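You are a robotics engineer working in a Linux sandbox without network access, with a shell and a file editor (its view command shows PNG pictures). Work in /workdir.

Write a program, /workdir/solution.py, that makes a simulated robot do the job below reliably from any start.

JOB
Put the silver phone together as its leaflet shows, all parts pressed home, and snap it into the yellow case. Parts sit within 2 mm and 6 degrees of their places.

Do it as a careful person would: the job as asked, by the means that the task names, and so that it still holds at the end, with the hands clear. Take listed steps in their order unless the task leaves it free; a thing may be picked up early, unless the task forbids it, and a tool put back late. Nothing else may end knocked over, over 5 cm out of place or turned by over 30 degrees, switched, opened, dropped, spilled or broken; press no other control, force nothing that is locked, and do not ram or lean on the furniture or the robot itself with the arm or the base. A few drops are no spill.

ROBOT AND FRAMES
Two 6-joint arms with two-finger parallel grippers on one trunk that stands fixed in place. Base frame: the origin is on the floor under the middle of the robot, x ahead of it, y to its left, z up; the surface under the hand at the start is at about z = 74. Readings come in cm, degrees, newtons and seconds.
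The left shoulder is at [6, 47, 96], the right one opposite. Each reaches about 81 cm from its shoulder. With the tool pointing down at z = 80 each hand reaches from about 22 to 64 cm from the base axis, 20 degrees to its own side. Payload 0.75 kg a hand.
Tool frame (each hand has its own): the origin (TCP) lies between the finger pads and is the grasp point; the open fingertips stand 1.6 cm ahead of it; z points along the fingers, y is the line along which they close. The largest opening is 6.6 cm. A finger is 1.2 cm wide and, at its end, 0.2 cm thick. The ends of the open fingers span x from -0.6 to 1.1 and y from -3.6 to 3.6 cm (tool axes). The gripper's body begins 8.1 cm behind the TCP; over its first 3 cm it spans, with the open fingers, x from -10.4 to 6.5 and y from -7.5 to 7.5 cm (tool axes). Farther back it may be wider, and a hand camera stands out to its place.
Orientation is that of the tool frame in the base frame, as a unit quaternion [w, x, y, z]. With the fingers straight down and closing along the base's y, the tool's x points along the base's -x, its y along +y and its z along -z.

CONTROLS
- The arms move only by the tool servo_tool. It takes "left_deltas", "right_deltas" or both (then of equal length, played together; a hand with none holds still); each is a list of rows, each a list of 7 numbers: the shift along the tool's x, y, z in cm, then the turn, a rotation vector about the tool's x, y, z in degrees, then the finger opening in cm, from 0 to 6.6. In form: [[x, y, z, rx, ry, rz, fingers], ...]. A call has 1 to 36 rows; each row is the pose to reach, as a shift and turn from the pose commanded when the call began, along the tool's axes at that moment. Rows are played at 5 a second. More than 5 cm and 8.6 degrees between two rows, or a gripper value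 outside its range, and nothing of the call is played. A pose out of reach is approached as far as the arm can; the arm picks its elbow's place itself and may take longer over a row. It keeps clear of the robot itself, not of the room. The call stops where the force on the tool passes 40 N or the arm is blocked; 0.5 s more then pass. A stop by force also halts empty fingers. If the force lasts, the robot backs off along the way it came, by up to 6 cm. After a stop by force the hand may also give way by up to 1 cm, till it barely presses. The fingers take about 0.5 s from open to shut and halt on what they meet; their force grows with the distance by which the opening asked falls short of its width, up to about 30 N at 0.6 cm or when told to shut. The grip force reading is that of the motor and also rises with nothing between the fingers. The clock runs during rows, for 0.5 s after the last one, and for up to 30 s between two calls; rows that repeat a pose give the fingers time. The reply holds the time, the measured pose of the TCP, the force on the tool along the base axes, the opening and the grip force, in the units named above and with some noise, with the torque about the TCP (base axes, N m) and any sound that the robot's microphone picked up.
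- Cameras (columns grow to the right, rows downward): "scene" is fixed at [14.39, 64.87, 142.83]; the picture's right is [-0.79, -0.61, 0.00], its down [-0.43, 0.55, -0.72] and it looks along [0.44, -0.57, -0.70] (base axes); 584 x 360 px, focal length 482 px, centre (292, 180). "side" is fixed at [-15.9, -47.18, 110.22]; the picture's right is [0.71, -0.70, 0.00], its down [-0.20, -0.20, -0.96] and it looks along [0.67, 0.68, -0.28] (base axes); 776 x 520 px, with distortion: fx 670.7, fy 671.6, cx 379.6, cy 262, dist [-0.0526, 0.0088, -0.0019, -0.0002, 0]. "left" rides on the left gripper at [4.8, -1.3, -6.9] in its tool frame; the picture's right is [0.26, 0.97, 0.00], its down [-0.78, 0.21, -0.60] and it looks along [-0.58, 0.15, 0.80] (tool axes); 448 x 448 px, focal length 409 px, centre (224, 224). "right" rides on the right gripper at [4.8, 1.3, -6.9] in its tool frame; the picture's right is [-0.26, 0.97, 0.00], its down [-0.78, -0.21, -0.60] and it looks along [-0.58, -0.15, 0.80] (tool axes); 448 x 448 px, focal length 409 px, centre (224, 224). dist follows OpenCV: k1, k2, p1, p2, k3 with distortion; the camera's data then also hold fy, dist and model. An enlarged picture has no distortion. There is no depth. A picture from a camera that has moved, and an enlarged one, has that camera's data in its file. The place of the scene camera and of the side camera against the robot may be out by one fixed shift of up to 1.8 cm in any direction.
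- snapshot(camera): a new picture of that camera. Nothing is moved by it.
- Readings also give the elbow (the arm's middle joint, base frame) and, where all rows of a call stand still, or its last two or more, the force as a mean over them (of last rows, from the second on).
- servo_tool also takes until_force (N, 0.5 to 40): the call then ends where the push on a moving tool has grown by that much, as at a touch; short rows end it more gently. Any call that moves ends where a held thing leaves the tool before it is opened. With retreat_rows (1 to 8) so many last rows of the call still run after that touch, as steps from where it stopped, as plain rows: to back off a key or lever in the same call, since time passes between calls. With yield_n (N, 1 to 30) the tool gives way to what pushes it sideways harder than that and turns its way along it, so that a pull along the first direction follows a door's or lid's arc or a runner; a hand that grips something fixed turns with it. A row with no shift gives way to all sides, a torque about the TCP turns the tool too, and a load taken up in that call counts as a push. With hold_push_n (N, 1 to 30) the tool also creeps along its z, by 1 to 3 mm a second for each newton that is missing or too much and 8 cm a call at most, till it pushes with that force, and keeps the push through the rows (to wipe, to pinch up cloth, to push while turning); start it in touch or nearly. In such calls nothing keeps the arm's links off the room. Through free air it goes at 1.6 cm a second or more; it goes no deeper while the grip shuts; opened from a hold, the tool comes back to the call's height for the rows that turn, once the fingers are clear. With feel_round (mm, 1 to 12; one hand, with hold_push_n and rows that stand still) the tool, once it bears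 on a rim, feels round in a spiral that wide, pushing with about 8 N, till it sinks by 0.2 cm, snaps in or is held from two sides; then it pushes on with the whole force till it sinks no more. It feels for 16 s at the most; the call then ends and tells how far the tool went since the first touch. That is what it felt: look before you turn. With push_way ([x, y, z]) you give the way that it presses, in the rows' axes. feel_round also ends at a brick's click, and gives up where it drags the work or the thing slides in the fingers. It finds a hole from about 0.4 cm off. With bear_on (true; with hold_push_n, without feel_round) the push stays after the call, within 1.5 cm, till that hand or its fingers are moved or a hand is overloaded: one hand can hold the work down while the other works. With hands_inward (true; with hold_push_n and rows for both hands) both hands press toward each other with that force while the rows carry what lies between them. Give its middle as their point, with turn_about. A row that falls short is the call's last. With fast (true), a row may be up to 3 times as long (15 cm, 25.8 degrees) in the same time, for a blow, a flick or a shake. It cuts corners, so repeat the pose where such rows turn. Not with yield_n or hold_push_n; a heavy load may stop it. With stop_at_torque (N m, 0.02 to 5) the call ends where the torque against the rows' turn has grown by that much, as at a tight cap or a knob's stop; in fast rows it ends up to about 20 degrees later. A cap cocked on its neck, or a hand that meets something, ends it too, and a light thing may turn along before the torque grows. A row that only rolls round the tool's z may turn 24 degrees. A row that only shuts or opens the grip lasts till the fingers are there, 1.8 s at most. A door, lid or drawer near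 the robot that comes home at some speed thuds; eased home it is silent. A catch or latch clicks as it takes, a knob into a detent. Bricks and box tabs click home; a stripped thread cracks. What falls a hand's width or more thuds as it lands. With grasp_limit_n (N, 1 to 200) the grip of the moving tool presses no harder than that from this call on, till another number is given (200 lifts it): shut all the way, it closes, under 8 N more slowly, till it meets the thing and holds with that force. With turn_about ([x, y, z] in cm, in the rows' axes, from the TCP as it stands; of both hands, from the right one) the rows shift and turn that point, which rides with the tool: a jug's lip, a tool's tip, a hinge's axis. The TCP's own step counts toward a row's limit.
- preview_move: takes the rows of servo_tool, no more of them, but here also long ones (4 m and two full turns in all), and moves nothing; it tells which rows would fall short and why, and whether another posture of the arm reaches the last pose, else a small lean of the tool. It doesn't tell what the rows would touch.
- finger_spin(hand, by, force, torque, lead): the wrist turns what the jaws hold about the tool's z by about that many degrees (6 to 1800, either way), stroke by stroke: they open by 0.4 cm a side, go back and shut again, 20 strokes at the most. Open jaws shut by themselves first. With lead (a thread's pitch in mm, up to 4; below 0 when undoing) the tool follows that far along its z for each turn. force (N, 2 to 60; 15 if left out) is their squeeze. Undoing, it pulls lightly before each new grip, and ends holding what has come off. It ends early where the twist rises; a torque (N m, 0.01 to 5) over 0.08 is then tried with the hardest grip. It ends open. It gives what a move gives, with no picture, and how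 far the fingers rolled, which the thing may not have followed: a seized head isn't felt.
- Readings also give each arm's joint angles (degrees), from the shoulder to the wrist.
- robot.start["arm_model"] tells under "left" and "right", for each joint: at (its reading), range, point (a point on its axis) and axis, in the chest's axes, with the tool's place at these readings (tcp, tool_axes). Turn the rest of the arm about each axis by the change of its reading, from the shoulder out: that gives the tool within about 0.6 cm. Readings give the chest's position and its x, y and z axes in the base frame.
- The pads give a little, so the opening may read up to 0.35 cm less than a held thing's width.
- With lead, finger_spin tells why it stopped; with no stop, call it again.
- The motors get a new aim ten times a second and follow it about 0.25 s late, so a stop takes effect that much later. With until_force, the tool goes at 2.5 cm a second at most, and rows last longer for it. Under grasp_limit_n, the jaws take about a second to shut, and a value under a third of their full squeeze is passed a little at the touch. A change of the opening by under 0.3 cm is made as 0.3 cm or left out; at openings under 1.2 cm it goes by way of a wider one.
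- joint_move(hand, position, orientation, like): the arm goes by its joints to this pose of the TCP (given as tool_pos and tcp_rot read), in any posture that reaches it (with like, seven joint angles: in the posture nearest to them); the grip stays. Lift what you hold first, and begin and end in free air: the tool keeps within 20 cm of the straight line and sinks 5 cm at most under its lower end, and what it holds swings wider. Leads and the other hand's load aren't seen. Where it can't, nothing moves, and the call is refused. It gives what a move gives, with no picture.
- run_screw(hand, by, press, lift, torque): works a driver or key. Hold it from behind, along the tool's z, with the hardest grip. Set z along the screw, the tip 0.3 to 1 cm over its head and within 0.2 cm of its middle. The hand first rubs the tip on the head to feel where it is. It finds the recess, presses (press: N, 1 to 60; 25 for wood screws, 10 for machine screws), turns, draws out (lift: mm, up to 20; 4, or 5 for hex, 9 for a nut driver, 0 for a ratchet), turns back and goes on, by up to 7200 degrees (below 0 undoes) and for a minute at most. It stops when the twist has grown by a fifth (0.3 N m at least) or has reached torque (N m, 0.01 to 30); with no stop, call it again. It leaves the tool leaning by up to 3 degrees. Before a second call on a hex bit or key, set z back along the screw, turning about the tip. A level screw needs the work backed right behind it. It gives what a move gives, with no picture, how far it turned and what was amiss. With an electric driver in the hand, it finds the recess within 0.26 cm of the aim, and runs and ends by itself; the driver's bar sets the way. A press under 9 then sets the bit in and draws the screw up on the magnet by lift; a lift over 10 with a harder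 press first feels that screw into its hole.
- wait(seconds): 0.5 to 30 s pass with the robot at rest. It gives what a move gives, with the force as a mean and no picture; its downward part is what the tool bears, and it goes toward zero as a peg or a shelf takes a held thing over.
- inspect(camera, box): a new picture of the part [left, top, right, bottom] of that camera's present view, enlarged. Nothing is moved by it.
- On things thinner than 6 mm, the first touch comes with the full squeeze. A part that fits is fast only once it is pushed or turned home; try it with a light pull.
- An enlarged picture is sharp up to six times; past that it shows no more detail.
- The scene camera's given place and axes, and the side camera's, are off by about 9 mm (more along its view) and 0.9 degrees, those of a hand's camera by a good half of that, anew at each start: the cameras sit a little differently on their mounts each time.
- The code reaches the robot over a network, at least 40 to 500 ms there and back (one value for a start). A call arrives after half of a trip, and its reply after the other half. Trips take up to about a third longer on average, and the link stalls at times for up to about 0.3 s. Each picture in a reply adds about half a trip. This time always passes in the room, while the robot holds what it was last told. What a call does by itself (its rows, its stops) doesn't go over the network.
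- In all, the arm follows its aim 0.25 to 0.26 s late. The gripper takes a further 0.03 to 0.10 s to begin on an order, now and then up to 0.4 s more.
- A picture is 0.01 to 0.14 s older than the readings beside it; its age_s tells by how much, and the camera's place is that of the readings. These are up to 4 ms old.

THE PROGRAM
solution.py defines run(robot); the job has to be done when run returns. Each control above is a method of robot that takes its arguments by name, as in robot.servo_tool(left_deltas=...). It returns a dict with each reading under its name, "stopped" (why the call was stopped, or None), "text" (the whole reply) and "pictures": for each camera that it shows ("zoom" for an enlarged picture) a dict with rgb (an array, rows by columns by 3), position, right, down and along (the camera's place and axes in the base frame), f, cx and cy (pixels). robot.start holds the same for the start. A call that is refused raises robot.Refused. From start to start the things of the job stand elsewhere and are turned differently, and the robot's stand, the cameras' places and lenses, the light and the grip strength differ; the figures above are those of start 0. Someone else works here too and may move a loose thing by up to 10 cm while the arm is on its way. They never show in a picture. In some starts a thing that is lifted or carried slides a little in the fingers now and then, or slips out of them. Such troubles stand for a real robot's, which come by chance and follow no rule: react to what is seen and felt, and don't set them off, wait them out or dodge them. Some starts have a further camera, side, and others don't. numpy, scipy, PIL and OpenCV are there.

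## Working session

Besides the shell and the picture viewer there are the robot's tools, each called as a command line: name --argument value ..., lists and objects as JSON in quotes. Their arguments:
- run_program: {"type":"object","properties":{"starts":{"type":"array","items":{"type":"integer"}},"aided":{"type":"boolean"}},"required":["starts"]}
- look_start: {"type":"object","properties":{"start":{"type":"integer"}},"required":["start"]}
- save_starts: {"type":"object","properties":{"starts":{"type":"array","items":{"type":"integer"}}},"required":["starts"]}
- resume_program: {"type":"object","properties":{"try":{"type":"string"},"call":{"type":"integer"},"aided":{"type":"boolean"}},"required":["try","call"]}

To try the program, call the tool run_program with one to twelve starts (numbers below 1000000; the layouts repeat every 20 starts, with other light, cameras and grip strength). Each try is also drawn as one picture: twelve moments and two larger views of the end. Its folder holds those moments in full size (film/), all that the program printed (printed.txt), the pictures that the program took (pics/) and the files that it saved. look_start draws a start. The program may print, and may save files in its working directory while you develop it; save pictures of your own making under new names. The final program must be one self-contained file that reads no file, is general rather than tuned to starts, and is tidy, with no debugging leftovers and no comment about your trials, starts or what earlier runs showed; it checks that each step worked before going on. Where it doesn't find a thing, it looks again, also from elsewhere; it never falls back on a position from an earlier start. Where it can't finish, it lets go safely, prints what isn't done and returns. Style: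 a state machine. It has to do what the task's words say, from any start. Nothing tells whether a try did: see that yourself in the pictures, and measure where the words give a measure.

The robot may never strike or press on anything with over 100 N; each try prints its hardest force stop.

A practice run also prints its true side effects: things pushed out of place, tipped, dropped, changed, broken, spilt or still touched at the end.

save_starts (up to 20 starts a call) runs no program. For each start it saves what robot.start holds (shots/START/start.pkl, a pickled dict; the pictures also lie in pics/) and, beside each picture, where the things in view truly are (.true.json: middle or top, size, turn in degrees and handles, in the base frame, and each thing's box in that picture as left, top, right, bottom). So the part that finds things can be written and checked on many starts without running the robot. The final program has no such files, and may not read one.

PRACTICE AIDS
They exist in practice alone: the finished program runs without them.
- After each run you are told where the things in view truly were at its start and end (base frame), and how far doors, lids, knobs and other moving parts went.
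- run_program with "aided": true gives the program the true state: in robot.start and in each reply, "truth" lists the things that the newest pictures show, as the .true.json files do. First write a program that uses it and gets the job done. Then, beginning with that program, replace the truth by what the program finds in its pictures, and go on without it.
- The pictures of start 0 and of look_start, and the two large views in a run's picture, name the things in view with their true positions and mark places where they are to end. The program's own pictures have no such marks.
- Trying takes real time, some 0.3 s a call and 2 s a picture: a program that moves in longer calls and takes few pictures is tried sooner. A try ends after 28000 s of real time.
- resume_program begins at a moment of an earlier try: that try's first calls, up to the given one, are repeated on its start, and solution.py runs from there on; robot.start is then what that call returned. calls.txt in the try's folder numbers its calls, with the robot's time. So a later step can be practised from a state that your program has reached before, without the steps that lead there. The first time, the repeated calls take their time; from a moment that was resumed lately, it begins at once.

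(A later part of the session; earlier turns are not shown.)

```bash
cd /workdir && cat src/f_map.py src/g_find.py src/h_bench.py
```

```text
# ---------------------------------------------------------------- where things lie, and how the arms err

ARM_DOUBT = np.array([1.5, 1, 1, 3, 3, 3, 0.1, 0.1, 0.1, 0.5, 0.5, 0.7, 0.5, 0.5, 0.2])
PLAY = np.array([0.07, 0.07, 0.07, 0.15, 0.15, 0.15])       # what a calibrated hand may still be out by
SIZE_DOUBT = 0.0006     # by how much a thing may look too large, in radians


class Map:
    """A Kalman filter over the errors of both arms and the poses of the things."""

    def __init__(self, arms, things):
        self.arms, self.things = arms, things
        self.slot = {arm: np.arange(15) + 15 * k for k, arm in enumerate(arms)}
        self.slot.update({thing: np.arange(6) + 15 * len(arms) + 6 * k for k, thing in enumerate(things)})
        self.doubt = np.diag(np.r_[np.tile(ARM_DOUBT, len(arms)), np.ones(6 * len(things))] ** 2)

    def place(self, thing, T, spread):
        i = self.slot[thing]
        self.doubt[i], self.doubt[:, i] = 0, 0
        self.doubt[i, i] = np.square(spread)
        thing.T = T

    def loosen(self, item, spread):
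        i = self.slot[item]
        self.doubt[i, i] += np.square(spread)

    def predict(self, arm, q, thing):
        """The thing in the camera's axes, its change with the filter's state, and the covariance of the hand's play."""
        hand = arm.hand_at(q)
        T = inv(hand @ arm.mount) @ thing.T
        H = np.zeros((6, len(self.doubt)))
        H[:, self.slot[thing]] = np.eye(6)
        H[:, self.slot[arm]] = np.transpose([between(T, inv(arm.hand_at(q, arm.errors + step) @ arm.mount) @ thing.T)
                                             for step in 0.01 * np.eye(15)]) / 0.01
        G = H[:, self.slot[arm][6:12]]
        return T, H, G @ np.diag(PLAY ** 2) @ G.T

    def spread(self, arm, q, thing):
        T, H, play = self.predict(arm, q, thing)
        return np.sqrt(np.diag(H @ self.doubt @ H.T + play))

    def learn(self, arm, q, thing, found):
        """Takes in a fit of the thing in a picture from these joint angles."""
        info, pull = found.info / 6, found.pull / 6
        total = np.zeros(len(self.doubt))
        for _ in range(3):
            T, H, play = self.predict(arm, q, thing)
            ray = np.r_[inv(T)[:3, 3], 0, 0, 0]
            play += np.outer(ray, ray) * (SIZE_DOUBT * norm(ray) / thing.size.max()) ** 2
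            gain = self.doubt @ H.T @ np.linalg.inv(np.eye(6) + info @ (H @ self.doubt @ H.T + play))
            step = gain @ (info @ (between(T, found.T) + H @ total) + pull) - total
            total += step
            for item in self.arms:
                item.errors = item.errors + step[self.slot[item]]
            for item in self.things:
                if item.T is not None:
                    item.T = nudge(item.T, step[self.slot[item]])
        self.doubt -= gain @ info @ H @ self.doubt
        self.doubt = (self.doubt + self.doubt.T) / 2


# ---------------------------------------------------------------- finding things in a hand's pictures

ADRIFT = np.array([1.5, 1.5, 0.8, 8, 8, 6])     # how little is known of a thing that may lie on others
FLAT = np.array([1.5, 1.5, 0.03, 0.1, 0.1, 6])  # and of one that lies flat on something known


def camera_of(picture):
    return picture.arm.hand_at(picture.q) @ picture.arm.mount


def middle_of(picture):
    """The spot of the table in the middle of the picture."""
    C = camera_of(picture)
    return C[:3, 3] + C[:3, 2] * (TABLE - C[2, 3]) / C[2, 2]


def refine(picture, shape, guess, spread, reach):
    """Fits the shape from this guess, whose edges may be 'reach' cm out."""
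    finest = max(0.02, 1.5 * guess[2, 3] / picture.f)
    steps = max(3, math.ceil(math.log(max(reach, finest) / finest) / math.log(1.7)) + 1)
    return fit([picture], shape, guess, spread, np.geomspace(max(reach, finest), finest, steps))


def hunt(picture, thing, plane, half, swing, lifts, spread, count=3, coarse=1.0, shape=None):
    """Fits of the thing, the best first, within 'half' cm and 'swing' degrees of a pose on or near a plane (base frame)."""
    shape, plane = shape or thing.shape, inv(camera_of(picture)) @ plane
    cell = coarse * max(0.04 + 0.012 * thing.size.max() * min(1, half / 3), 1.6 * norm(plane[:3, 3]) / picture.f)
    step = math.degrees(3.5 * cell / norm(thing.size[:2]))
    swing = min(swing, thing.turns / 2)
    yaws = np.linspace(-swing, swing, 2 * math.ceil(swing / step) + 1)
    seeds = [seed for lift in lifts for seed in search(picture, shape, plane @ pose((0, 0, lift)), half, yaws, cell, count)]
    seeds.sort(key=lambda seed: -seed[0])
    fits = [refine(picture, shape, T, spread, 2.5 * cell) for _, T in seeds[:count + len(lifts) // 2] if T[2, 3] > 3]
    return sorted(fits, key=lambda found: -found.merit)


def right_way_round(picture, thing, found, spread):
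    """The best of the ways in which the thing's outline could lie there."""
    square = thing.size[0] < 1.4 * thing.size[1] and thing.size[1] < 1.4 * thing.size[0]
    turns = [turn for turn in range(0, thing.turns, 90 if square else 180) if turn]
    twins = [refine(picture, thing.shape, found.T @ flat(0, 0, 0, turn), spread, 0.12) for turn in turns]
    return max([found] + twins, key=lambda twin: twin.merit)


# ---------------------------------------------------------------- the bench: what lies where

CELL = 0.5      # the pitch of a grid over the table
GRID = np.mgrid[12:76:CELL, -52:52:CELL].transpose(1, 2, 0)


def cells_in(*outlines):
    chart = np.zeros(GRID.shape[:2], np.uint8)
    for outline in outlines:
        cv2.fillConvexPoly(chart, np.round((outline - GRID[0, 0])[:, ::-1] / CELL * 16).astype(np.int32), 1, shift=4)
    return chart > 0


class Lost(Trouble):
    def __init__(self, thing):
        super().__init__("the " + thing.name + " isn't where it was")
        thing.lost = True


class Bench:
    """Keeps track of the things, and takes the hands over them."""

    def __init__(self, robot):
        self.arms = [Arm(robot, side) for side in ("left", "right")]
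        self.case = make_case()
        self.frame = make_frame(self.case)
        self.parts = make_parts(self.frame)
        self.battery = self.parts[-2]
        self.loose = [self.case, self.frame, *self.parts]       # things that aren't yet fast in another
        self.boards, self.pad, self.risers = [make_board(), make_board()], make_riser(self.battery.size), []
        self.map = Map(self.arms, [*self.boards, self.pad, *self.loose])
        self.area = None        # the outline of the table's part that the job takes up
        self.usable = None      # the cells within that outline, and those round it that are bare table

    def lying(self, *apart):
        """The things whose places on the table are known."""
        carried = [arm.load for arm in self.arms]
        return [thing for thing in [*self.boards, self.pad, *self.risers, *self.loose]
                if not thing.lost and thing not in apart and thing not in carried]

    def lying_on(self, thing, *apart):
        """The loose things that lie on this one."""
        upper = []
        for other in self.lying(thing, *apart):
            area, common = cv2.intersectConvexConvex(thing.footprint(), other.footprint())
            if other in self.loose and area > 0.02:
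                spot = common.reshape(-1, 2).mean(0)
                a, b = [T[2, 3] - T[:2, 2] @ (spot - T[:2, 3]) / T[2, 2] for T in (thing.T, other.T)]
                upper += [other] * bool(b - a > math.copysign(0.22, other.size.max() - thing.size.max()))
        return upper

    # Moves over the things.

    def ceiling(self):
        tops = [carry(thing.T, thing.corners())[:, 2].max() for thing in self.lying()]
        return max([TABLE + 2.0, *tops]) + 1.6

    def rise(self, arm):
        hang = 0 if arm.load is None else arm.hand[2, 3] - carry(arm.hand @ arm.held, arm.load.corners())[:, 2].min()
        short = self.ceiling() + max(hang, 0) - arm.hand[2, 3]
        if short > 0.6:
            arm.glide(raised(arm.hand, short), stride=2)
        if not arm.aim_known:
            arm.reset_aim()

    def park(self, arm):
        if not arm.parked:
            self.rise(arm)
            arm.glide(arm.berth)
            arm.parked = True

    def travel(self, arm, hand, grip=None):
        """Takes a hand over everything to this pose, with the other hand out of its way."""
        for other in self.arms:
            if other is not arm:
                self.park(other)
        arm.parked = False
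        if not arm.aim_known or norm(arm.hand[:2, 3] - hand[:2, 3]) > 1 or norm(between(arm.hand, hand)[3:]) > 10:
            self.rise(arm)
        arm.glide(hand, grip, 4 if arm.load is None else 3)

    def above(self, hand, height=3):
        return raised(hand, max(height, self.ceiling() + 0.3 - hand[2, 3]))

    def hover(self, arm, hand, height=3, grip=None):
        self.travel(arm, self.above(hand, height), grip)

    def peer(self, point, distance, swing=0.0, arm=None):
        """A picture of this spot, taken with the hand that is best placed for it."""
        for arm in [arm] if arm else sorted(self.arms, key=lambda a: norm(a.shoulder - point) + 30 * (a.load is not None)):
            hand = arm.viewpoint(point, distance, swing * np.sign(arm.shoulder[1]))
            if hand is not None:
                self.travel(arm, hand, OPEN if arm.load is None else None)
                return arm.look()
        return None

    def vantage(self, arm, hand, thing):
        """A pose beside this one from which the hand's camera sees much of the thing, past the fingers and their load."""
        picture = self.shaded(arm.adopt(copy.deepcopy(arm.lens)))

        def worth(view):
            points = carry(inv(view @ arm.mount) @ thing.T, thing.shape.top)
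            return min(0.4, picture.shows(picture.project(points)).mean()) - 0.012 * norm(view[:3, 3] - hand[:3, 3])

        views = [pose(hand[:3, :3] @ (x, y, 0) * (1, 1, 0)) @ hand for x in (-3, 0, 2, 4) for y in (-6, -3, 0, 3, 6)]
        return next((view for view in sorted(views, key=worth, reverse=True) if arm.angles_for(view, 8) is not None), hand)

    # Sightings.

    def shaded(self, picture, things=()):
        """The picture without these things, and without what the hand holds."""
        picture, arm = copy.copy(picture), picture.arm
        picture.clear = picture.clear.copy()
        for thing in things:
            picture.cover(carry(inv(camera_of(picture)) @ thing.T, thing.corners(0.08)), 2)
        if arm.load is not None:
            picture.cover(carry(inv(arm.mount) @ arm.held, arm.load.corners(0.03)), 2)
        return picture

    def ground(self, T):
        """The height of the table, board or riser on which a thing with about this pose may lie flat."""
        spot = tuple(map(float, T[:2, 3]))
        if all(cv2.pointPolygonTest(board.footprint(), spot, False) < 0 for board in self.boards):
            return TABLE
        return TABLE + min((BOARD_TOP, RISER_TOP), key=lambda z: abs(TABLE + z - T[2, 3]))

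    def note(self, picture, thing, found):
        """Takes a sighting into the map, and gives the pose that it shows."""
        T = camera_of(picture) @ found.T
        level, size = self.ground(T), thing.size.max()
        borne = any(cv2.intersectConvexConvex(thing.footprint(0, T), other.footprint())[0] > 0.02
                    for other in self.lying(thing) if other in self.loose and other.size.max() > size)
        lies_flat = not borne and abs(T[2, 3] - level) < 0.22 + 0.6 / size and tilt_of(T) < 1.2 + 6 / size
        moved = thing.lost or not (lies_flat and thing.level) or abs(thing.T[2, 3] - level) > 0.2 or np.any(
            np.abs(between(thing.T, T)[[0, 1, 5]]) > 3 * self.map.spread(picture.arm, picture.q, thing)[[0, 1, 5]] + (0, 0, 1))
        if not moved:
            self.map.loosen(thing, (0.1, 0.1, 0, 0, 0, 0.5))
        elif lies_flat:
            self.map.place(thing, flat(T[0, 3], T[1, 3], level, yaw_of(T)), FLAT)
        else:
            self.map.place(thing, T, ADRIFT)
        self.map.learn(picture.arm, picture.q, thing, found)
        thing.lost, thing.level = False, lies_flat
        return camera_of(picture) @ found.T

    def measure(self, arm, thing, half, picture=None, under=None, height=0.25):
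        """The pose of a thing under the hand, which should be within 'half' cm of where it was, and 'height' cm as high.

        A part that has just been laid in its seat there is named as 'under'."""
        picture = self.shaded(picture or arm.look(carry(thing.T, thing.corners(half))), self.lying_on(thing, under))
        shape = under and Shape(thing.outlines_beside(under), thing.spacing, thing.blocks)
        tilt = 0.4 if thing.level else 4
        lifts = (-height, 0, height) if height > 0.15 else (0,)
        fits = hunt(picture, thing, thing.T, half, 3 + 2 * half, lifts, (0.3, 0.3, 0.6 * height, tilt, tilt, 3), 2, shape=shape)
        if not fits or fits[0].score < 0.6 or fits[0].seen < 0.06:
            raise Lost(thing)
        return self.note(picture, thing, fits[0])

    def follow(self, arm, thing, T, picture=None):
        """Mends a pose that this hand has only just measured, by whatever a new picture shows of the thing."""
        picture = self.shaded(picture or arm.look(carry(T, thing.corners(0.5))), self.lying_on(thing))
        tilt = 0.3 if thing.level else 2
        found = refine(picture, thing.shape, inv(camera_of(picture)) @ T, (0.08, 0.08, 0.05, tilt, tilt, 0.5), 0.15)
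        if found.seen < 0.04:
            return T
        return camera_of(picture) @ found.T if found.score > 0.65 else self.measure(arm, thing, 0.8, picture)

    def pick_out(self, picture, thing, plane, half):
        """Looks for the thing in a picture that was just taken, and makes sure of it in enlarged ones."""
        sightings, picture = [], self.shaded(picture)
        for rough in hunt(picture, thing, plane, half, 180, (0,), ADRIFT * (1, 1, 0.6, 1, 1, 1), 4):
            T = camera_of(picture) @ rough.T
            taken = any(norm(T[:2, 3] - other.T[:2, 3]) < 0.8 and abs(other.size.max() - thing.size.max()) < 2
                        for other in self.lying(thing) if other in self.loose)
            if rough.merit < 0.25 or taken or not TABLE - 1.5 < T[2, 3] < TABLE + 3:
                continue
            zoom = self.shaded(picture.arm.look(carry(T, thing.corners(0.7))))
            fits = [refine(zoom, thing.shape, inv(camera_of(zoom)) @ T, ADRIFT, 0.3)]
            fits += hunt(zoom, thing, flat(*T[:3, 3], yaw_of(T)), 0.8, 180 if thing.size.max() < 3 else 6, (-0.5, 0.5), ADRIFT, 2)
            found = right_way_round(zoom, thing, max(fits, key=lambda f: f.merit), ADRIFT)
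            T = camera_of(zoom) @ found.T
            if TABLE - 0.7 < T[2, 3] < TABLE + 2.5 and tilt_of(T) < 35:
                sightings.append((found.merit, zoom, found))
                if found.merit > 0.82:
                    break
        merit, zoom, found = max(sightings, key=lambda s: s[0], default=(0, None, None))
        if merit < 0.62:
            return False
        self.note(zoom, thing, found)
        return True

    def seek(self, thing):
        """Looks for a thing round where it was last seen, and then all over the bench."""
        distance, pitch = (26, 13) if thing.size.max() < 5.5 else (33, 16)
        low, high = self.area.min(0) - 3, self.area.max(0) + 3
        last = (low + high) / 2 if thing.T is None else thing.T[:2, 3]
        lines = [np.linspace(a + pitch / 2, b - pitch / 2, math.ceil((b - a) / pitch)) for a, b in zip(low, high)]
        spots = sorted(itertools.product(*lines), key=lambda spot: norm(spot - last))
        for swing, spot in [(0, last), (-50, last), *[(swing, spot) for swing in (0, -50) for spot in spots]]:
            picture = self.peer(np.array([*spot, TABLE + 0.6]), distance, swing)
            if picture and self.pick_out(picture, thing, pose((*spot, TABLE + 0.6)), distance / 2):
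                return
        raise Trouble("the " + thing.name + " is nowhere to be seen")

    # The first look round.

    def survey(self):
        for arm in self.arms:
            self.park(arm)
        pictures = [self.peer(np.array([x, math.copysign(y, arm.shoulder[1]), TABLE]), 40, arm=arm)
                    for arm in self.arms for x, y in ((33, 6), (50, 6), (50, 28), (33, 28))]
        pictures = [picture for picture in pictures if picture]
        self.find_boards(pictures)
        for thing in (self.frame, self.case, self.battery):
            self.find_roughly(pictures, thing)
        small = [part for part in self.parts if part is not self.battery]
        for swing, board in itertools.product((-55, 35), sorted(self.boards, key=lambda b: b.T[1, 3])):
            picture = self.peer(board.T[:3, 3], 29, swing)
            found = refine(picture, board.shape, inv(camera_of(picture)) @ board.T, ADRIFT, 0.8)
            if found.score > 0.8:
                self.map.learn(picture.arm, picture.q, board, found)
            self.find_on_board(picture, board, small)
        for thing in (self.battery, self.case, self.frame):
            self.area = cv2.convexHull(np.vstack([other.footprint() for other in self.lying()])).reshape(-1, 2)
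            self.seek(thing)
        self.chart_table(pictures)

    def chart_table(self, pictures):
        """Marks as usable what has the tint of the table between the things."""
        self.area = cv2.convexHull(np.vstack([thing.footprint() for thing in self.lying()])).reshape(-1, 2)
        between_things = (cells_in(self.area) & ~cells_in(*[thing.footprint(1.5) for thing in self.lying()])).ravel()
        spots = np.c_[GRID.reshape(-1, 2), np.full(GRID.size // 2, TABLE)]
        views, votes = np.zeros(len(spots)), np.zeros(len(spots))
        for picture in pictures:
            pixels = picture.project(carry(inv(camera_of(picture)), spots))
            shown = picture.shows(pixels)
            if np.sum(shown & between_things) > 40:
                colour = picture.blurred(1)[tuple(pixels[shown].astype(int).T[::-1])] + 3
                tint = colour / colour.sum(1, keepdims=True)
                views[shown] += 1
                votes[shown] += np.linalg.norm(tint - np.median(tint[between_things[shown]], axis=0), axis=1) < 0.04
        self.usable = cells_in(self.area) | (votes > 0.6 * views).reshape(GRID.shape[:2])

    def find_boards(self, pictures):
        """Finds the two boards. They lie flat, so each sight of them tells how the arm errs."""
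        sightings = [(found, picture) for picture in pictures
                     for found in hunt(picture, self.boards[0], pose(middle_of(picture)), 20, 45, (-2, 0, 2), (2, 2, 2.5, 5, 5, 5), 3, 2.2)
                     if found.score > 0.84 and found.seen > 0.45]
        used = set()
        for found, picture in sorted(sightings, key=lambda s: -s[0].merit):
            T = camera_of(picture) @ found.T
            board = next((b for b in self.boards if b.lost or norm(b.T[:2, 3] - T[:2, 3]) < 8), None)
            if board is None or (board, picture) in used:
                continue
            used.add((board, picture))
            if board.lost:
                self.map.place(board, flat(T[0, 3], T[1, 3], TABLE, yaw_of(T)), (4, 4, 0.02, 0.05, 0.05, 10))
                board.lost = False
            turn = flat(0, 0, 0, 90 * round((yaw_of(board.T) - yaw_of(T)) / 90))
            self.map.learn(picture.arm, picture.q, board, refine(picture, board.shape, found.T @ turn, (1, 1, 1, 3, 3, 3), 0.15))
        if any(board.lost for board in self.boards):
            raise Trouble("the parts boards weren't found")

    def find_roughly(self, pictures, thing):
        """Notes where the thing seems to be, for a closer look."""
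        middle, best = np.mean([board.T[:2, 3] for board in self.boards], axis=0), 0.4
        for picture in sorted(pictures, key=lambda p: norm(middle_of(p)[:2] - middle)):
            for found in hunt(picture, thing, pose(middle_of(picture)), 22, 180, (0.2,), ADRIFT, 2):
                T = camera_of(picture) @ found.T
                if found.merit > best and np.all(np.abs(T[:2, 3] - middle) < (25, 36)):
                    best, thing.T = found.merit, T
            if best > 0.88:
                break

    def find_on_board(self, picture, board, parts):
        """Picks out those of the parts that lie on this board, and the risers there."""
        for part in sorted(parts, key=lambda p: -p.size.max()):
            if part.lost and self.pick_out(picture, part, raised(board.T, RISER_TOP), 8.5) and part.T[2, 3] > TABLE + 1:
                riser = make_riser(part.size)
                riser.T, riser.lost = flat(*part.T[:2, 3], TABLE + BOARD_TOP, yaw_of(part.T)), False
                self.risers.append(riser)
        if self.pad.lost:
            fits = hunt(picture, self.pad, raised(board.T, BOARD_TOP), 6.5, 90, (0,), FLAT, 1)
            if fits and fits[0].merit > 0.55:
                self.note(picture, self.pad, fits[0])
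```

```bash
cd /workdir && cat src/i_plan.py src/b_vision.py src/c_fingers.py
```

```text
# ---------------------------------------------------------------- which hand takes a thing, how, and where to

REACH = 58.0        # the wrist's greatest planned distance from the shoulder
STEADY = 54.0       # and the distance up to which the arm is steady enough for fine work
SPARE = 12          # degrees that a plan leaves to the joints
BODY = np.array([(x, y, -9.7) for x in (-10.8, 6.6) for y in (-7.5, 7.5)])      # corners of the gripper's body
FINGER = np.array([(x, y, -h) for h in (0, 0.12, 0.25, 0.4, 0.6, 0.85, 1.2, 1.7, 2.4)
                   for x in np.linspace(-TIP_HALF + FAR_EDGE[0] * h, TIP_HALF + OUTER_EDGE[0] * h, 9 if h == 0 else 5)
                   for y in (0, TIP_THICK + OUTER_EDGE[1] * h)])
LET_GO = 0.35       # by how much the jaws open to let a thing go


@dataclass
class Plan:
    thing: Thing
    arm: Arm
    grasp: Grasp
    cost: float
    site: np.ndarray = None     # where the thing is to be put down, unless that is its seat

    @property
    def goal(self):
        return self.thing.base.T @ self.thing.seat if self.site is None else self.site


class Planner:
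    def __init__(self, bench):
        self.bench = bench
        self.shunned = []       # poses in which a hand has failed to take a thing

    def room(self, hand, opening, thing):
        """How far the fingers are from the table and from everything on it but this thing."""
        finger = FINGER + (0, opening / 2, 0)
        points = carry(hand, np.r_[finger, finger * (1, -1, 1)])
        room = points[:, 2].min() - TABLE
        for other in self.bench.lying(thing):
            if norm(other.T[:2, 3] - hand[:2, 3]) < norm(other.size) / 2 + opening / 2 + 3:
                inside, solids = carry(inv(other.T), points)[:, None], np.array(other.solids)
                room = min(room, np.maximum(solids[:, 0] - inside, inside - solids[:, 1]).max(2).min())
        return room

    def release_height(self, thing, hand, width, least):
        """The least height over this pose at which the fingers can open without touching anything."""
        return next((lift for lift in least + np.arange(0, 1.5, 0.03)
                     if self.room(raised(hand, lift), width + LET_GO - 0.05, thing) > 0.03), least + 1.5)

    def strain(self, arm, hand):
        """What speaks against this pose: a stretched arm, or a gripper that hangs low or sticks out of the job's area."""
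        body, area = carry(hand, BODY), self.bench.area
        if arm.stretch(hand) > REACH or body[:, 2].min() < TABLE + 4 or off_trunk(hand @ inv(TIP)) < 0:
            return math.inf
        beyond = max(0, *(body[:, :2].max(0) - area.max(0)), area[:, 1].min() - body[:, 1].min())
        return 0.1 * beyond + 0.05 * max(0, arm.stretch(hand) - STEADY + 2) ** 2

    @staticmethod
    def reaches(arm, hand):
        return all(arm.angles_for(raised(hand, z), SPARE) is not None for z in (0, 4))

    def transfer(self, thing, lean, site=None, reach=REACH):
        """The best way to take the thing to this site, or to its seat, leaning and reaching there no more than that."""
        best = Plan(thing, None, None, math.inf, site)
        goal = best.goal
        options = [(grasp.cost + self.strain(arm, thing.T @ grasp.hand) + self.strain(arm, goal @ grasp.hand), arm, grasp)
                   for arm in self.bench.arms for grasp in thing.grasps
                   if abs(grasp.lean) <= lean and arm.stretch(goal @ grasp.hand) <= reach]
        for cost, arm, grasp in sorted(options, key=lambda option: option[0]):
            if cost >= best.cost:
                break
            take, put = thing.T @ grasp.hand, goal @ grasp.hand
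            tight = min(self.room(take, opening, thing) for opening in (grasp.width, grasp.opening))
            if tight < -0.1:
                continue
            cost += 25 * max(0, 0.01 - tight) + 3 * max(0, 0.05 - self.room(raised(take, 0.15), grasp.opening + 0.5, thing))
            cost += 2 * sum(norm(between(take, old) * (1, 1, 3, 0.1, 0.1, 0.1)) < 0.7 for old in self.shunned)
            if cost < best.cost and self.reaches(arm, take) and self.reaches(arm, put):
                if site is None:
                    cost += 5 * (self.release_height(thing, put, grasp.width, thing.drop) - thing.drop)
                best = min(best, Plan(thing, arm, grasp, cost, site), key=lambda plan: plan.cost)
        return best if best.arm else None

    def sites(self, thing, arms):
        """Free places within these arms' reach where the thing could be put down, each with a cost for being cramped."""
        taken = cells_in(*[other.footprint() for other in self.bench.lying(thing)])
        room = CELL * cv2.distanceTransform(np.pad(self.bench.usable & ~taken, 1).astype(np.uint8), cv2.DIST_L2, 5)[1:-1, 1:-1]
        spots = GRID[::3, ::3][room[::3, ::3] > thing.size[:2].min() / 2]
        spots = spots[[self.span(arms, pose((*spot, TABLE))) < REACH + 4 for spot in spots]]
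        points = np.stack(np.meshgrid(*[np.linspace(-s / 2, s / 2, int(s) + 2) for s in thing.size[:2]]), -1).reshape(-1, 2)
        for yaw in yaw_of(thing.T) + np.arange(0, 360, 20):
            cells = np.round((spots[:, None] + points @ rot([0, 0, yaw])[:2, :2].T - GRID[0, 0]) / CELL).astype(int)
            gaps = room[tuple(cells.clip(0, np.array(room.shape) - 1).transpose(2, 0, 1))].min(1)
            for spot, gap in zip(spots[gaps > 0.9], gaps[gaps > 0.9]):
                yield 0.6 * max(0, 2 - gap), flat(*spot, TABLE, yaw)

    def shift(self, thing, drawback, sequel=lambda site: 0):
        """A plan that takes the thing to the free place with the least drawback, and with the cheapest sequel."""
        ranked = [(cost + drawback(site) + 0.02 * norm(site[:2, 3] - thing.T[:2, 3]) + 0.004 * abs(yaw_of(site @ inv(thing.T))), site)
                  for cost, site in self.sites(thing, self.takers(thing, 35))]
        ranked.sort(key=lambda entry: entry[0])
        plans = []
        for cost, site in ranked[:12] + ranked[12:200:8] + ranked[200:1000:40] + ranked[1000::200]:
            plan = self.transfer(thing, 35, site)
            cost += plan.cost + sequel(site) if plan else math.inf
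            if cost < math.inf:
                plans.append((cost, plan))
                if len(plans) == 8:
                    break
        return min(plans, key=lambda entry: entry[0])[1] if plans else None

    def takers(self, thing, lean):
        """The arms that can reach the thing."""
        return [arm for arm in self.bench.arms
                if any(abs(grasp.lean) <= lean and self.strain(arm, thing.T @ grasp.hand) < math.inf for grasp in thing.grasps)]

    @staticmethod
    def span(arms, T):
        """How far the nearest of these arms has to stretch to work upright at this place."""
        return min((norm(T[:3, 3] + (0, 0, 21.6) - arm.shoulder) for arm in arms), default=math.inf)

    def awkward(self, arms, T):
        """How ill this place suits these arms: it may be far from them, or too near the trunk."""
        return float(np.interp(self.span(arms, T), (48, 52, STEADY, REACH, 66), (0, 0.3, 1, 2.5, 5)) + max(0, 28.5 - T[0, 3]))

    def set_aside(self, thing):
        frame = self.bench.frame.T
        arms = [arm for arm in self.bench.arms if self.span([arm], frame) < REACH] or self.bench.arms
        return self.shift(thing, lambda site: self.awkward(arms, site) - 0.1 * min(15, norm(site[:2, 3] - frame[:2, 3])))

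    def bring_seat(self, steps, urgent):
        """A plan that brings the seats of these steps to the arms that can take their things, the first above all if that is urgent."""
        thing = steps[0]
        needs = [(self.takers(part, 35 if part is thing else 24) or self.bench.arms, part.seat, 3 if urgent and part is thing else 0.5)
                 for part in steps if part.base is thing.base and not part.lost]

        def drawback(site):
            return sum(weight * self.awkward(arms, site @ seat) for arms, seat, weight in needs)

        def sequel(site):
            plan = self.transfer(thing, 35, site @ thing.seat)
            return plan.cost if plan else math.inf

        plan = self.shift(thing.base, drawback, sequel)
        return plan if plan and drawback(plan.site) < drawback(thing.base.T) - 1.2 else None

    def bring_thing(self, thing):
        """A plan that takes the thing to where an arm that works at its seat can reach it."""
        seat = thing.base.T @ thing.seat
        nearest = min(self.bench.arms, key=lambda arm: self.span([arm], seat))
        return self.shift(thing, lambda site: self.awkward([nearest], site))

    def poke(self, T, arm):
        """The hand, and its pose, that best presses at this place."""
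        options = []
        for other, turn, lean in itertools.product(self.bench.arms, (0, 90, 180, 270), (0, 12, -12, 24, -24, 35, -35)):
            tilt = pose((0, 0, TIP_HALF * abs(math.sin(math.radians(lean)))), rot([0, lean, 0]))
            hand = flat(*T[:3, 3], yaw_of(T) + turn) @ tilt @ DOWN
            effort = 0.004 * norm(between(other.hand, hand)[3:]) + 0.5 * (other is not arm)
            options.append((self.strain(other, hand) + 0.1 * abs(lean) + effort, other, hand))
        for cost, other, hand in sorted(options, key=lambda option: option[0]):
            if cost < math.inf and self.reaches(other, hand):
                return other, hand
        raise Trouble("no hand can press there")


# ---------------------------------------------------------------- outlines in pictures

# How the inside of an outline differs in colour from what lies round it.
CONTRAST = {
    "any": (0, 0, 0), "light": (.33, .33, .33), "dark": (-.33, -.33, -.33), "yellow": (.4, .4, -.8),
    "red": (.8, -.4, -.4), "warm": (.7, 0, -.7), "green": (-.9, 1.2, -.3), "blue": (-.7, 0, .7),
}
KEYS = list(CONTRAST)
WEIGHTS = np.array(list(CONTRAST.values()), np.float32)


def box(x, y, sx, sy, r=0.0):
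    """Corners, anticlockwise, of a rectangle with rounded corners."""
    points = []
    for k, (a, b) in enumerate([(1, 1), (-1, 1), (-1, -1), (1, -1)]):
        for t in np.radians(90 * k + (np.linspace(0, 90, 7) if r > 0.3 else np.array([0, 90] if r else [0]))):
            points.append((x + a * (sx / 2 - r) + r * math.cos(t), y + b * (sy / 2 - r) + r * math.sin(t)))
    return np.array(points)


def disc(x, y, r):
    t = np.linspace(0, 2 * math.pi, 16, endpoint=False)
    return np.c_[x + r * np.cos(t), y + r * np.sin(t)]


@dataclass
class Outline:
    """A closed edge at height z. A wall below it ends at 'foot'; seen from its open side, the edge shows there."""
    corners: np.ndarray
    z: float
    contrast: str
    foot: float = None
    hollow: bool = False
    tag: str = ""
    weight: float = 1.0


class Shape:
    """Points along a thing's outlines, and the blocks (low and high corner) of it that can hide them."""

    def __init__(self, outlines, spacing, blocks=(), counts=None):
        rows, self.tags, self.counts = [], [], []
        for o in outlines:
            for a, b in zip(o.corners, np.roll(o.corners, -1, axis=0)):
                length = norm(b - a)
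                n = counts[len(self.counts)] if counts else int(length / spacing + 0.5) * (length > 0.17)
                self.counts.append(n)
                for k in range(n):
                    along = (b - a) / length
                    p = (a + b) / 2 + along * (k - (n - 1) / 2) * (length - min(0.1, length / 2)) / n
                    rows.append([*p, o.z, o.z if o.foot is None else o.foot, along[1], -along[0],
                                 -1 if o.hollow else 1, KEYS.index(o.contrast), o.weight])
                    self.tags.append(o.tag)
        rows = np.array(rows)
        self.top, self.foot, self.side = rows[:, :3], rows[:, 3], rows[:, 6]
        self.out = np.c_[rows[:, 4:6], np.zeros(len(rows))]
        self.along = np.cross([0, 0, 1], self.out)
        self.key, self.weight = rows[:, 7].astype(int), rows[:, 8]
        self.tags = np.array(self.tags)
        self.blocks = np.array(blocks, float).reshape(-1, 2, 3)

    def seen_from(self, eye):
        """The edge points as they show from this place, and which of them are in plain view."""
        points = self.top.copy()
        facing = self.side * np.einsum("ij,ij->i", eye - points, self.out) > 0
        points[facing, 2] = self.foot[facing]
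        return points, ~hidden(points, eye, self.blocks)


def hidden(points, eye, blocks):
    ray = eye - points
    ray[np.abs(ray) < 1e-9] = 1e-9
    gone = np.zeros(len(points), bool)
    for low, high in blocks:
        a, b = (low + 0.01 - points) / ray, (high - 0.01 - points) / ray
        gone |= np.maximum(np.minimum(a, b).max(1), 0) < np.maximum(a, b).min(1)
    return gone


class Picture:
    """A picture, the pixels that show the room rather than the hand, and its camera's given pose."""

    def __init__(self, data):
        self.rgb = np.asarray(data["rgb"], np.float32)
        self.f, self.centre = data["f"], np.array([data["cx"], data["cy"]]) - 0.5
        axes = np.array([data["right"], data["down"], data["along"]]).T
        self.given = pose(data["position"], Rotation.from_matrix(axes).as_matrix())
        self.clear = np.ones(self.rgb.shape[:2], np.uint8)
        self.blurs = {}

    def project(self, points):
        return self.f * points[..., :2] / np.maximum(points[..., 2:], 0.3) + self.centre

    def blurred(self, level):
        if level not in self.blurs:
            self.blurs[level] = cv2.GaussianBlur(self.rgb, (0, 0), 0.6 * 2 ** level)
        return self.blurs[level]

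    def shows(self, pixels, margin=2):
        h, w = self.clear.shape
        u, v = np.round(pixels).astype(int).T
        inside = (u >= margin) & (u < w - margin) & (v >= margin) & (v < h - margin)
        return inside & (self.clear[v.clip(0, h - 1), u.clip(0, w - 1)] > 0)

    def cover(self, points, grow=0):
        """Marks the hull of these points (camera axes) as hidden."""
        hull = cv2.convexHull(np.round(self.project(points)).clip(-2e4, 2e4).astype(np.int32))
        cv2.fillConvexPoly(self.clear, hull, 0)
        if grow:
            cv2.polylines(self.clear, [hull], True, 0, int(2 * grow))


def find_edges(picture, points, along, out, key, reach):
    """Looks across each edge (camera axes), up to 'reach' cm or 2 px to both sides.

    Gives the pixels found, the directions across, the contrast there and the reach in pixels."""
    pixels = picture.project(points)
    way = picture.project(points + 0.01 * along) - pixels
    way /= np.linalg.norm(way, axis=1, keepdims=True) + 1e-12
    across = np.c_[way[:, 1], -way[:, 0]]
    across *= np.sign(np.einsum("ij,ij->i", across, picture.project(points + 0.01 * out) - pixels) + 1e-12)[:, None]
    span = max(2.0, reach * picture.f / np.median(points[:, 2]))
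    level = max(0, round(math.log2(span / 5)))
    step = 0.5 * 2 ** level
    n = int(span / step) + 1
    offsets = np.arange(-n - 2, n + 3) * step
    profile = 0
    for side in (-2, 0, 2):
        grid = (pixels + side * step * way)[:, None] + offsets[None, :, None] * across[:, None]
        profile = profile + cv2.remap(picture.blurred(level), grid.astype(np.float32), None, cv2.INTER_CUBIC,
                                      borderMode=cv2.BORDER_REPLICATE) / 3
    gain = np.clip(100 / (profile.mean((1, 2), keepdims=True) + 1), 1, 2.2)       # for edges that lie in shadow
    change = (profile[:, :-2] - profile[:, 2:]) * 2.5 * gain
    response = np.where((key == 0)[:, None], np.linalg.norm(change, axis=2) * 0.577,
                        np.einsum("ijk,ik->ij", change, WEIGHTS[key]))
    left, mid, right = response[:, :-2], response[:, 1:-1], response[:, 2:]
    peaks = np.where((mid > left) & (mid >= right) & (mid > 0), mid, 0)
    best = np.argmax(np.sqrt(peaks) * np.exp(-0.7 * (offsets[2:-2] / span) ** 2), axis=1)
    i = np.arange(len(points))
    a, b, c = left[i, best], mid[i, best], right[i, best]
    shift = offsets[2:-2][best] + step * np.clip(0.5 * (c - a) / np.maximum(2 * b - a - c, 1e-6), -0.5, 0.5)
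    return pixels + shift[:, None] * across, across, peaks[i, best], span


@dataclass
class Fit:
    T: np.ndarray       # the thing in the camera's axes
    score: float        # share of the edges in view that were found where they belong
    seen: float         # share of the edges that are in view
    info: np.ndarray    # inverse covariance of a nudge of T, from the pictures alone
    pull: np.ndarray    # that matrix times the nudge that the pictures alone would ask for
    found: np.ndarray   # for each edge point: 1 found, 0 missing, nan out of view

    @property
    def merit(self):
        return self.score * min(1.0, 0.4 + self.seen)


def edges_of(pictures, shape, T, reach, use=None):
    """For each picture: the shape's points in view, where their edges were found, and how sure that is."""
    points, visible = shape.seen_from(inv(T)[:3, 3])
    if use is not None:
        visible = visible & use
    inside = carry(T, points)
    for picture in pictures:
        i = np.flatnonzero(visible & picture.shows(picture.project(inside)) & (inside[:, 2] > 2))
        if len(i):
            pixels, across, contrast, span = find_edges(picture, inside[i], shape.along[i] @ T[:3, :3].T,
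                                                        shape.out[i] @ T[:3, :3].T, shape.key[i], reach)
            sure = np.clip((contrast - 4) / 12, 0, 1) * picture.shows(pixels)
            yield picture, i, points[i], pixels, across, sure, span


def fit(pictures, shape, guess, spread, reaches=(0.3, 0.15, 0.07, 0.03, 0.015), use=None, start=None):
    """Lays the shape over pictures taken from one place. 'spread' tells how far the guess may be out."""
    T = (guess if start is None else start).copy()
    prior = np.diag(1 / np.square(spread))
    found = np.full(len(shape.top), np.nan)
    for reach in reaches:
        views = list(edges_of(pictures, shape, T, reach, use))
        for round_ in range(5):
            info, pull = np.zeros((6, 6)), np.zeros(6)
            found[:] = np.nan
            for picture, i, points, pixels, across, sure, span in views:
                inside = carry(T, points)
                miss = np.einsum("ij,ij->i", pixels - picture.project(inside), across)
                slope = np.c_[across, -np.einsum("ij,ij->i", across, inside[:, :2]) / inside[:, 2]]
                slope = slope * (picture.f / inside[:, 2:]) @ T[:3, :3]
                J = np.c_[slope, np.radians(np.cross(points, slope))]
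                scale = max(0.35, span * (0.5, 0.35, 0.25, 0.18, 0.18)[round_])
                w = shape.weight[i] * sure / (1 + (miss / scale) ** 2) ** 2 / (1.5 * scale) ** 2
                info += J.T @ (w[:, None] * J)
                pull += J.T @ (w * miss)
                near = np.abs(miss) < np.maximum(0.9, 0.02 * picture.f / inside[:, 2])
                found[i] = np.fmax(found[i], near * sure)
            step = np.linalg.solve(info + prior, pull + prior @ between(T, guess))
            T, pull = nudge(T, step), pull - info @ step
    shown = ~np.isnan(found)
    score = np.average(found[shown], weights=shape.weight[shown]) if shown.any() else 0.0
    return Fit(T, float(score), float(shape.weight[shown].sum() / shape.weight.sum()), info, pull, found)


def from_above(picture, plane, half, cell):
    """The picture as a map of the x-y plane of 'plane' (camera axes), and which cells of it are in view."""
    n = 2 * int(half / cell) + 1
    K = np.array([[picture.f, 0, picture.centre[0]], [0, picture.f, picture.centre[1]], [0, 0, 1]])
    H = K @ plane[:3, [0, 1, 3]] @ np.array([[cell, 0, -(n // 2) * cell], [0, cell, -(n // 2) * cell], [0, 0, 1]])
    level = max(0, round(math.log2(0.7 * cell * picture.f / max(plane[2, 3], 8))))
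    flags = cv2.INTER_LINEAR | cv2.WARP_INVERSE_MAP
    view = cv2.warpPerspective(picture.blurred(level), H, (n, n), flags=flags, borderMode=cv2.BORDER_REPLICATE)
    clear = cv2.warpPerspective(picture.clear * 255, H, (n, n), flags=flags) > 250
    v, u = np.mgrid[:n, :n]
    return view, clear & (H[2, 0] * u + H[2, 1] * v + H[2, 2] > 2)


def search(picture, shape, plane, half, yaws, cell, count=3, use=None):
    """Poses on 'plane' (camera axes), within 'half' cm of its origin, at which the shape's edges match best."""
    eye = inv(plane)[:3, 3]
    level = float(np.median(shape.top[:, 2]))
    pad = int((np.linalg.norm(shape.top[:, :2], axis=1).max() + 1) / cell) + 2
    n = 2 * int(half / cell) + 1
    view, clear = from_above(picture, plane @ pose((0, 0, level)), (n // 2 + pad + 0.5) * cell, cell)
    clear = cv2.erode(clear.astype(np.uint8), np.ones((3, 3), np.uint8))
    gx, gy = cv2.Sobel(view, cv2.CV_32F, 1, 0) / 4, cv2.Sobel(view, cv2.CV_32F, 0, 1) / 4
    maps = {}

    def response(key, sector):
        sector %= 12 if key == 0 else 24
        if (key, sector) not in maps:
            c, s = math.cos(sector * math.pi / 12), math.sin(sector * math.pi / 12)
            if key == 0:
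                size = np.sqrt((gx * gx + gy * gy).mean(2))
                part = np.sqrt(np.square(c * gx + s * gy).mean(2))
            else:
                x, y = gx @ WEIGHTS[key], gy @ WEIGHTS[key]
                size, part = np.hypot(x, y), np.maximum(-(c * x + s * y), 0)
            match = ((part / (size + 1e-3)) ** 8 * size / (size + 12) * clear).astype(np.float32)
            maps[key, sector] = 0.5 * (match + cv2.dilate(match, np.ones((3, 3), np.uint8))) + 0.15 * (1 - clear)
        return maps[key, sector]

    best, best_yaw = np.zeros((n, n), np.float32), np.zeros((n, n), np.float32)
    for yaw in yaws:
        turn = flat(0, 0, 0, yaw)
        points, visible = shape.seen_from(carry(inv(turn), eye))
        i = np.flatnonzero(visible if use is None else visible & use)
        i = i[np.linspace(0, len(i) - 1, min(len(i), 130)).astype(int)]
        points, out = carry(turn, points[i]), shape.out[i] @ turn[:3, :3].T
        spots = points[:, :2] + (points[:, :2] - eye[:2]) * (points[:, 2:] - level) / (eye[2] - points[:, 2:])
        spots = np.round(spots / cell).astype(int).clip(-pad, pad) + pad
        sectors = np.round(np.arctan2(out[:, 1], out[:, 0]) * 12 / math.pi).astype(int)
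        total = np.zeros((n, n), np.float32)
        for (u, v), key, sector, w in zip(spots, shape.key[i], sectors, shape.weight[i] / shape.weight[i].sum()):
            total += np.float32(w) * response(key, sector)[v:v + n, u:u + n]
        best_yaw[total > best] = yaw
        best = np.maximum(best, total)
    results = []
    for _ in range(count):
        v, u = np.unravel_index(np.argmax(best), best.shape)
        results.append((float(best[v, u]), plane @ flat((u - n // 2) * cell, (v - n // 2) * cell, 0, best_yaw[v, u])))
        cv2.circle(best, (int(u), int(v)), max(2, pad // 5), 0, -1)
    return results


# ---------------------------------------------------------------- the fingers as the hand's camera sees them

TIP = pose((0.37, 0, 1.6))      # the hand's frame: the middle of the fingertips' ends, in the tool frame
TIP_HALF = 0.50                 # half a fingertip's width
TIP_THICK = 0.153
OUTER_EDGE = np.array([0.198, 0.4385, -1])      # ways in which a finger's long edges run back from its tip
FAR_EDGE = np.array([-0.344, 0.092, -1])


def finger_corners(opening):
    """Outer, inner and far corner of the tip of the finger on the +y side (hand axes)."""
    y = opening / 2
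    return np.array([[TIP_HALF, y + TIP_THICK, 0.02], [TIP_HALF, y, 0], [-TIP_HALF, y, 0]])


class FingerEdges:
    """The edges of both open fingers, made to be fitted like a Shape."""

    def __init__(self, opening):
        outer, inner, far = finger_corners(opening)
        rows = []
        for a, b, out, n in [(outer, inner, (0, 0, 1), 3), (inner, far, (0, -1, 0.5), 10),
                             (outer, outer + 2.2 * OUTER_EDGE, (0, 1, 0), 20), (far, far + 2.2 * FAR_EDGE, (0, -1, 0), 20)]:
            for t in np.linspace(0.3, 0.7, n) if n == 3 else np.linspace(0.08, 0.92, n):
                rows += [np.array([a + t * (b - a), (b - a) / norm(b - a), out]) * (1, side, 1) for side in (1, -1)]
        self.top, self.along, self.out = np.array(rows).transpose(1, 0, 2)
        self.key, self.weight = np.full(len(rows), KEYS.index("dark")), np.ones(len(rows))

    def seen_from(self, eye):
        inner_face = self.out[:, 1] * self.top[:, 1] < 0
        return self.top, ~inner_face | ((self.top[:, 1] - eye[1]) * np.sign(self.top[:, 1]) > 0.5)


def find_mount(picture, opening, given):
    """Where the hand's camera truly sits in the hand's frame, judged by the open fingers in its picture."""
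    edges = FingerEdges(opening)
    points, out = carry(inv(given), edges.top), edges.out @ given[:3, :3]
    light = cv2.GaussianBlur(picture.rgb.max(2), (0, 0), 1.5)
    lateral = np.arange(-2.4, 2.41, 0.1)
    shifts = np.array(np.meshgrid(lateral, lateral, np.arange(-3.3, 3.31, 0.3))).reshape(3, -1).T
    score = np.zeros(len(shifts))
    for point, way in zip(points, out):
        pixels = [picture.project(point + shifts + side * way).astype(np.float32)[None] for side in (0.12, -0.12)]
        a, b = [np.hstack([cv2.remap(light, part, None, cv2.INTER_LINEAR, borderValue=-1e4)
                           for part in np.array_split(p, 4, axis=1)])[0] for p in pixels]
        score += np.where((a >= 0) & (b >= 0), np.clip((a - b) / (np.abs(a + b) + 20), -0.3, 0.3), 0.05)
    guess = pose(shifts[np.argmax(score)]) @ inv(given)
    return fit([picture], edges, guess, (1, 1, 1, 0.7, 0.7, 0.7), (0.25, 0.15, 0.08, 0.04, 0.02))


def cover_fingers(picture, mount, opening):
    outer, inner, far = finger_corners(opening)
    y = opening / 2
    wedge = [outer, inner, far, outer + 5.3 * OUTER_EDGE, (1.6, y + 0.3, -5.3), far + 5.3 * FAR_EDGE]
    knuckle = [(x, y + dy, z) for x, dy, z in [(1.85, 0.45, -5.6), (1.6, 2.7, -5.1), (1.9, 0.45, -7.3), (1.9, 2.9, -7.3),
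                                               (-2.4, 0.4, -5.3), (-2.6, 0.4, -7.5), (-2.6, 2.9, -7.5)]]
    for part in (wedge, knuckle):
        for side in (1, -1):
            picture.cover(carry(inv(mount), np.array(part) * (1, side, 1)), 2.5 + picture.f / 400)
```

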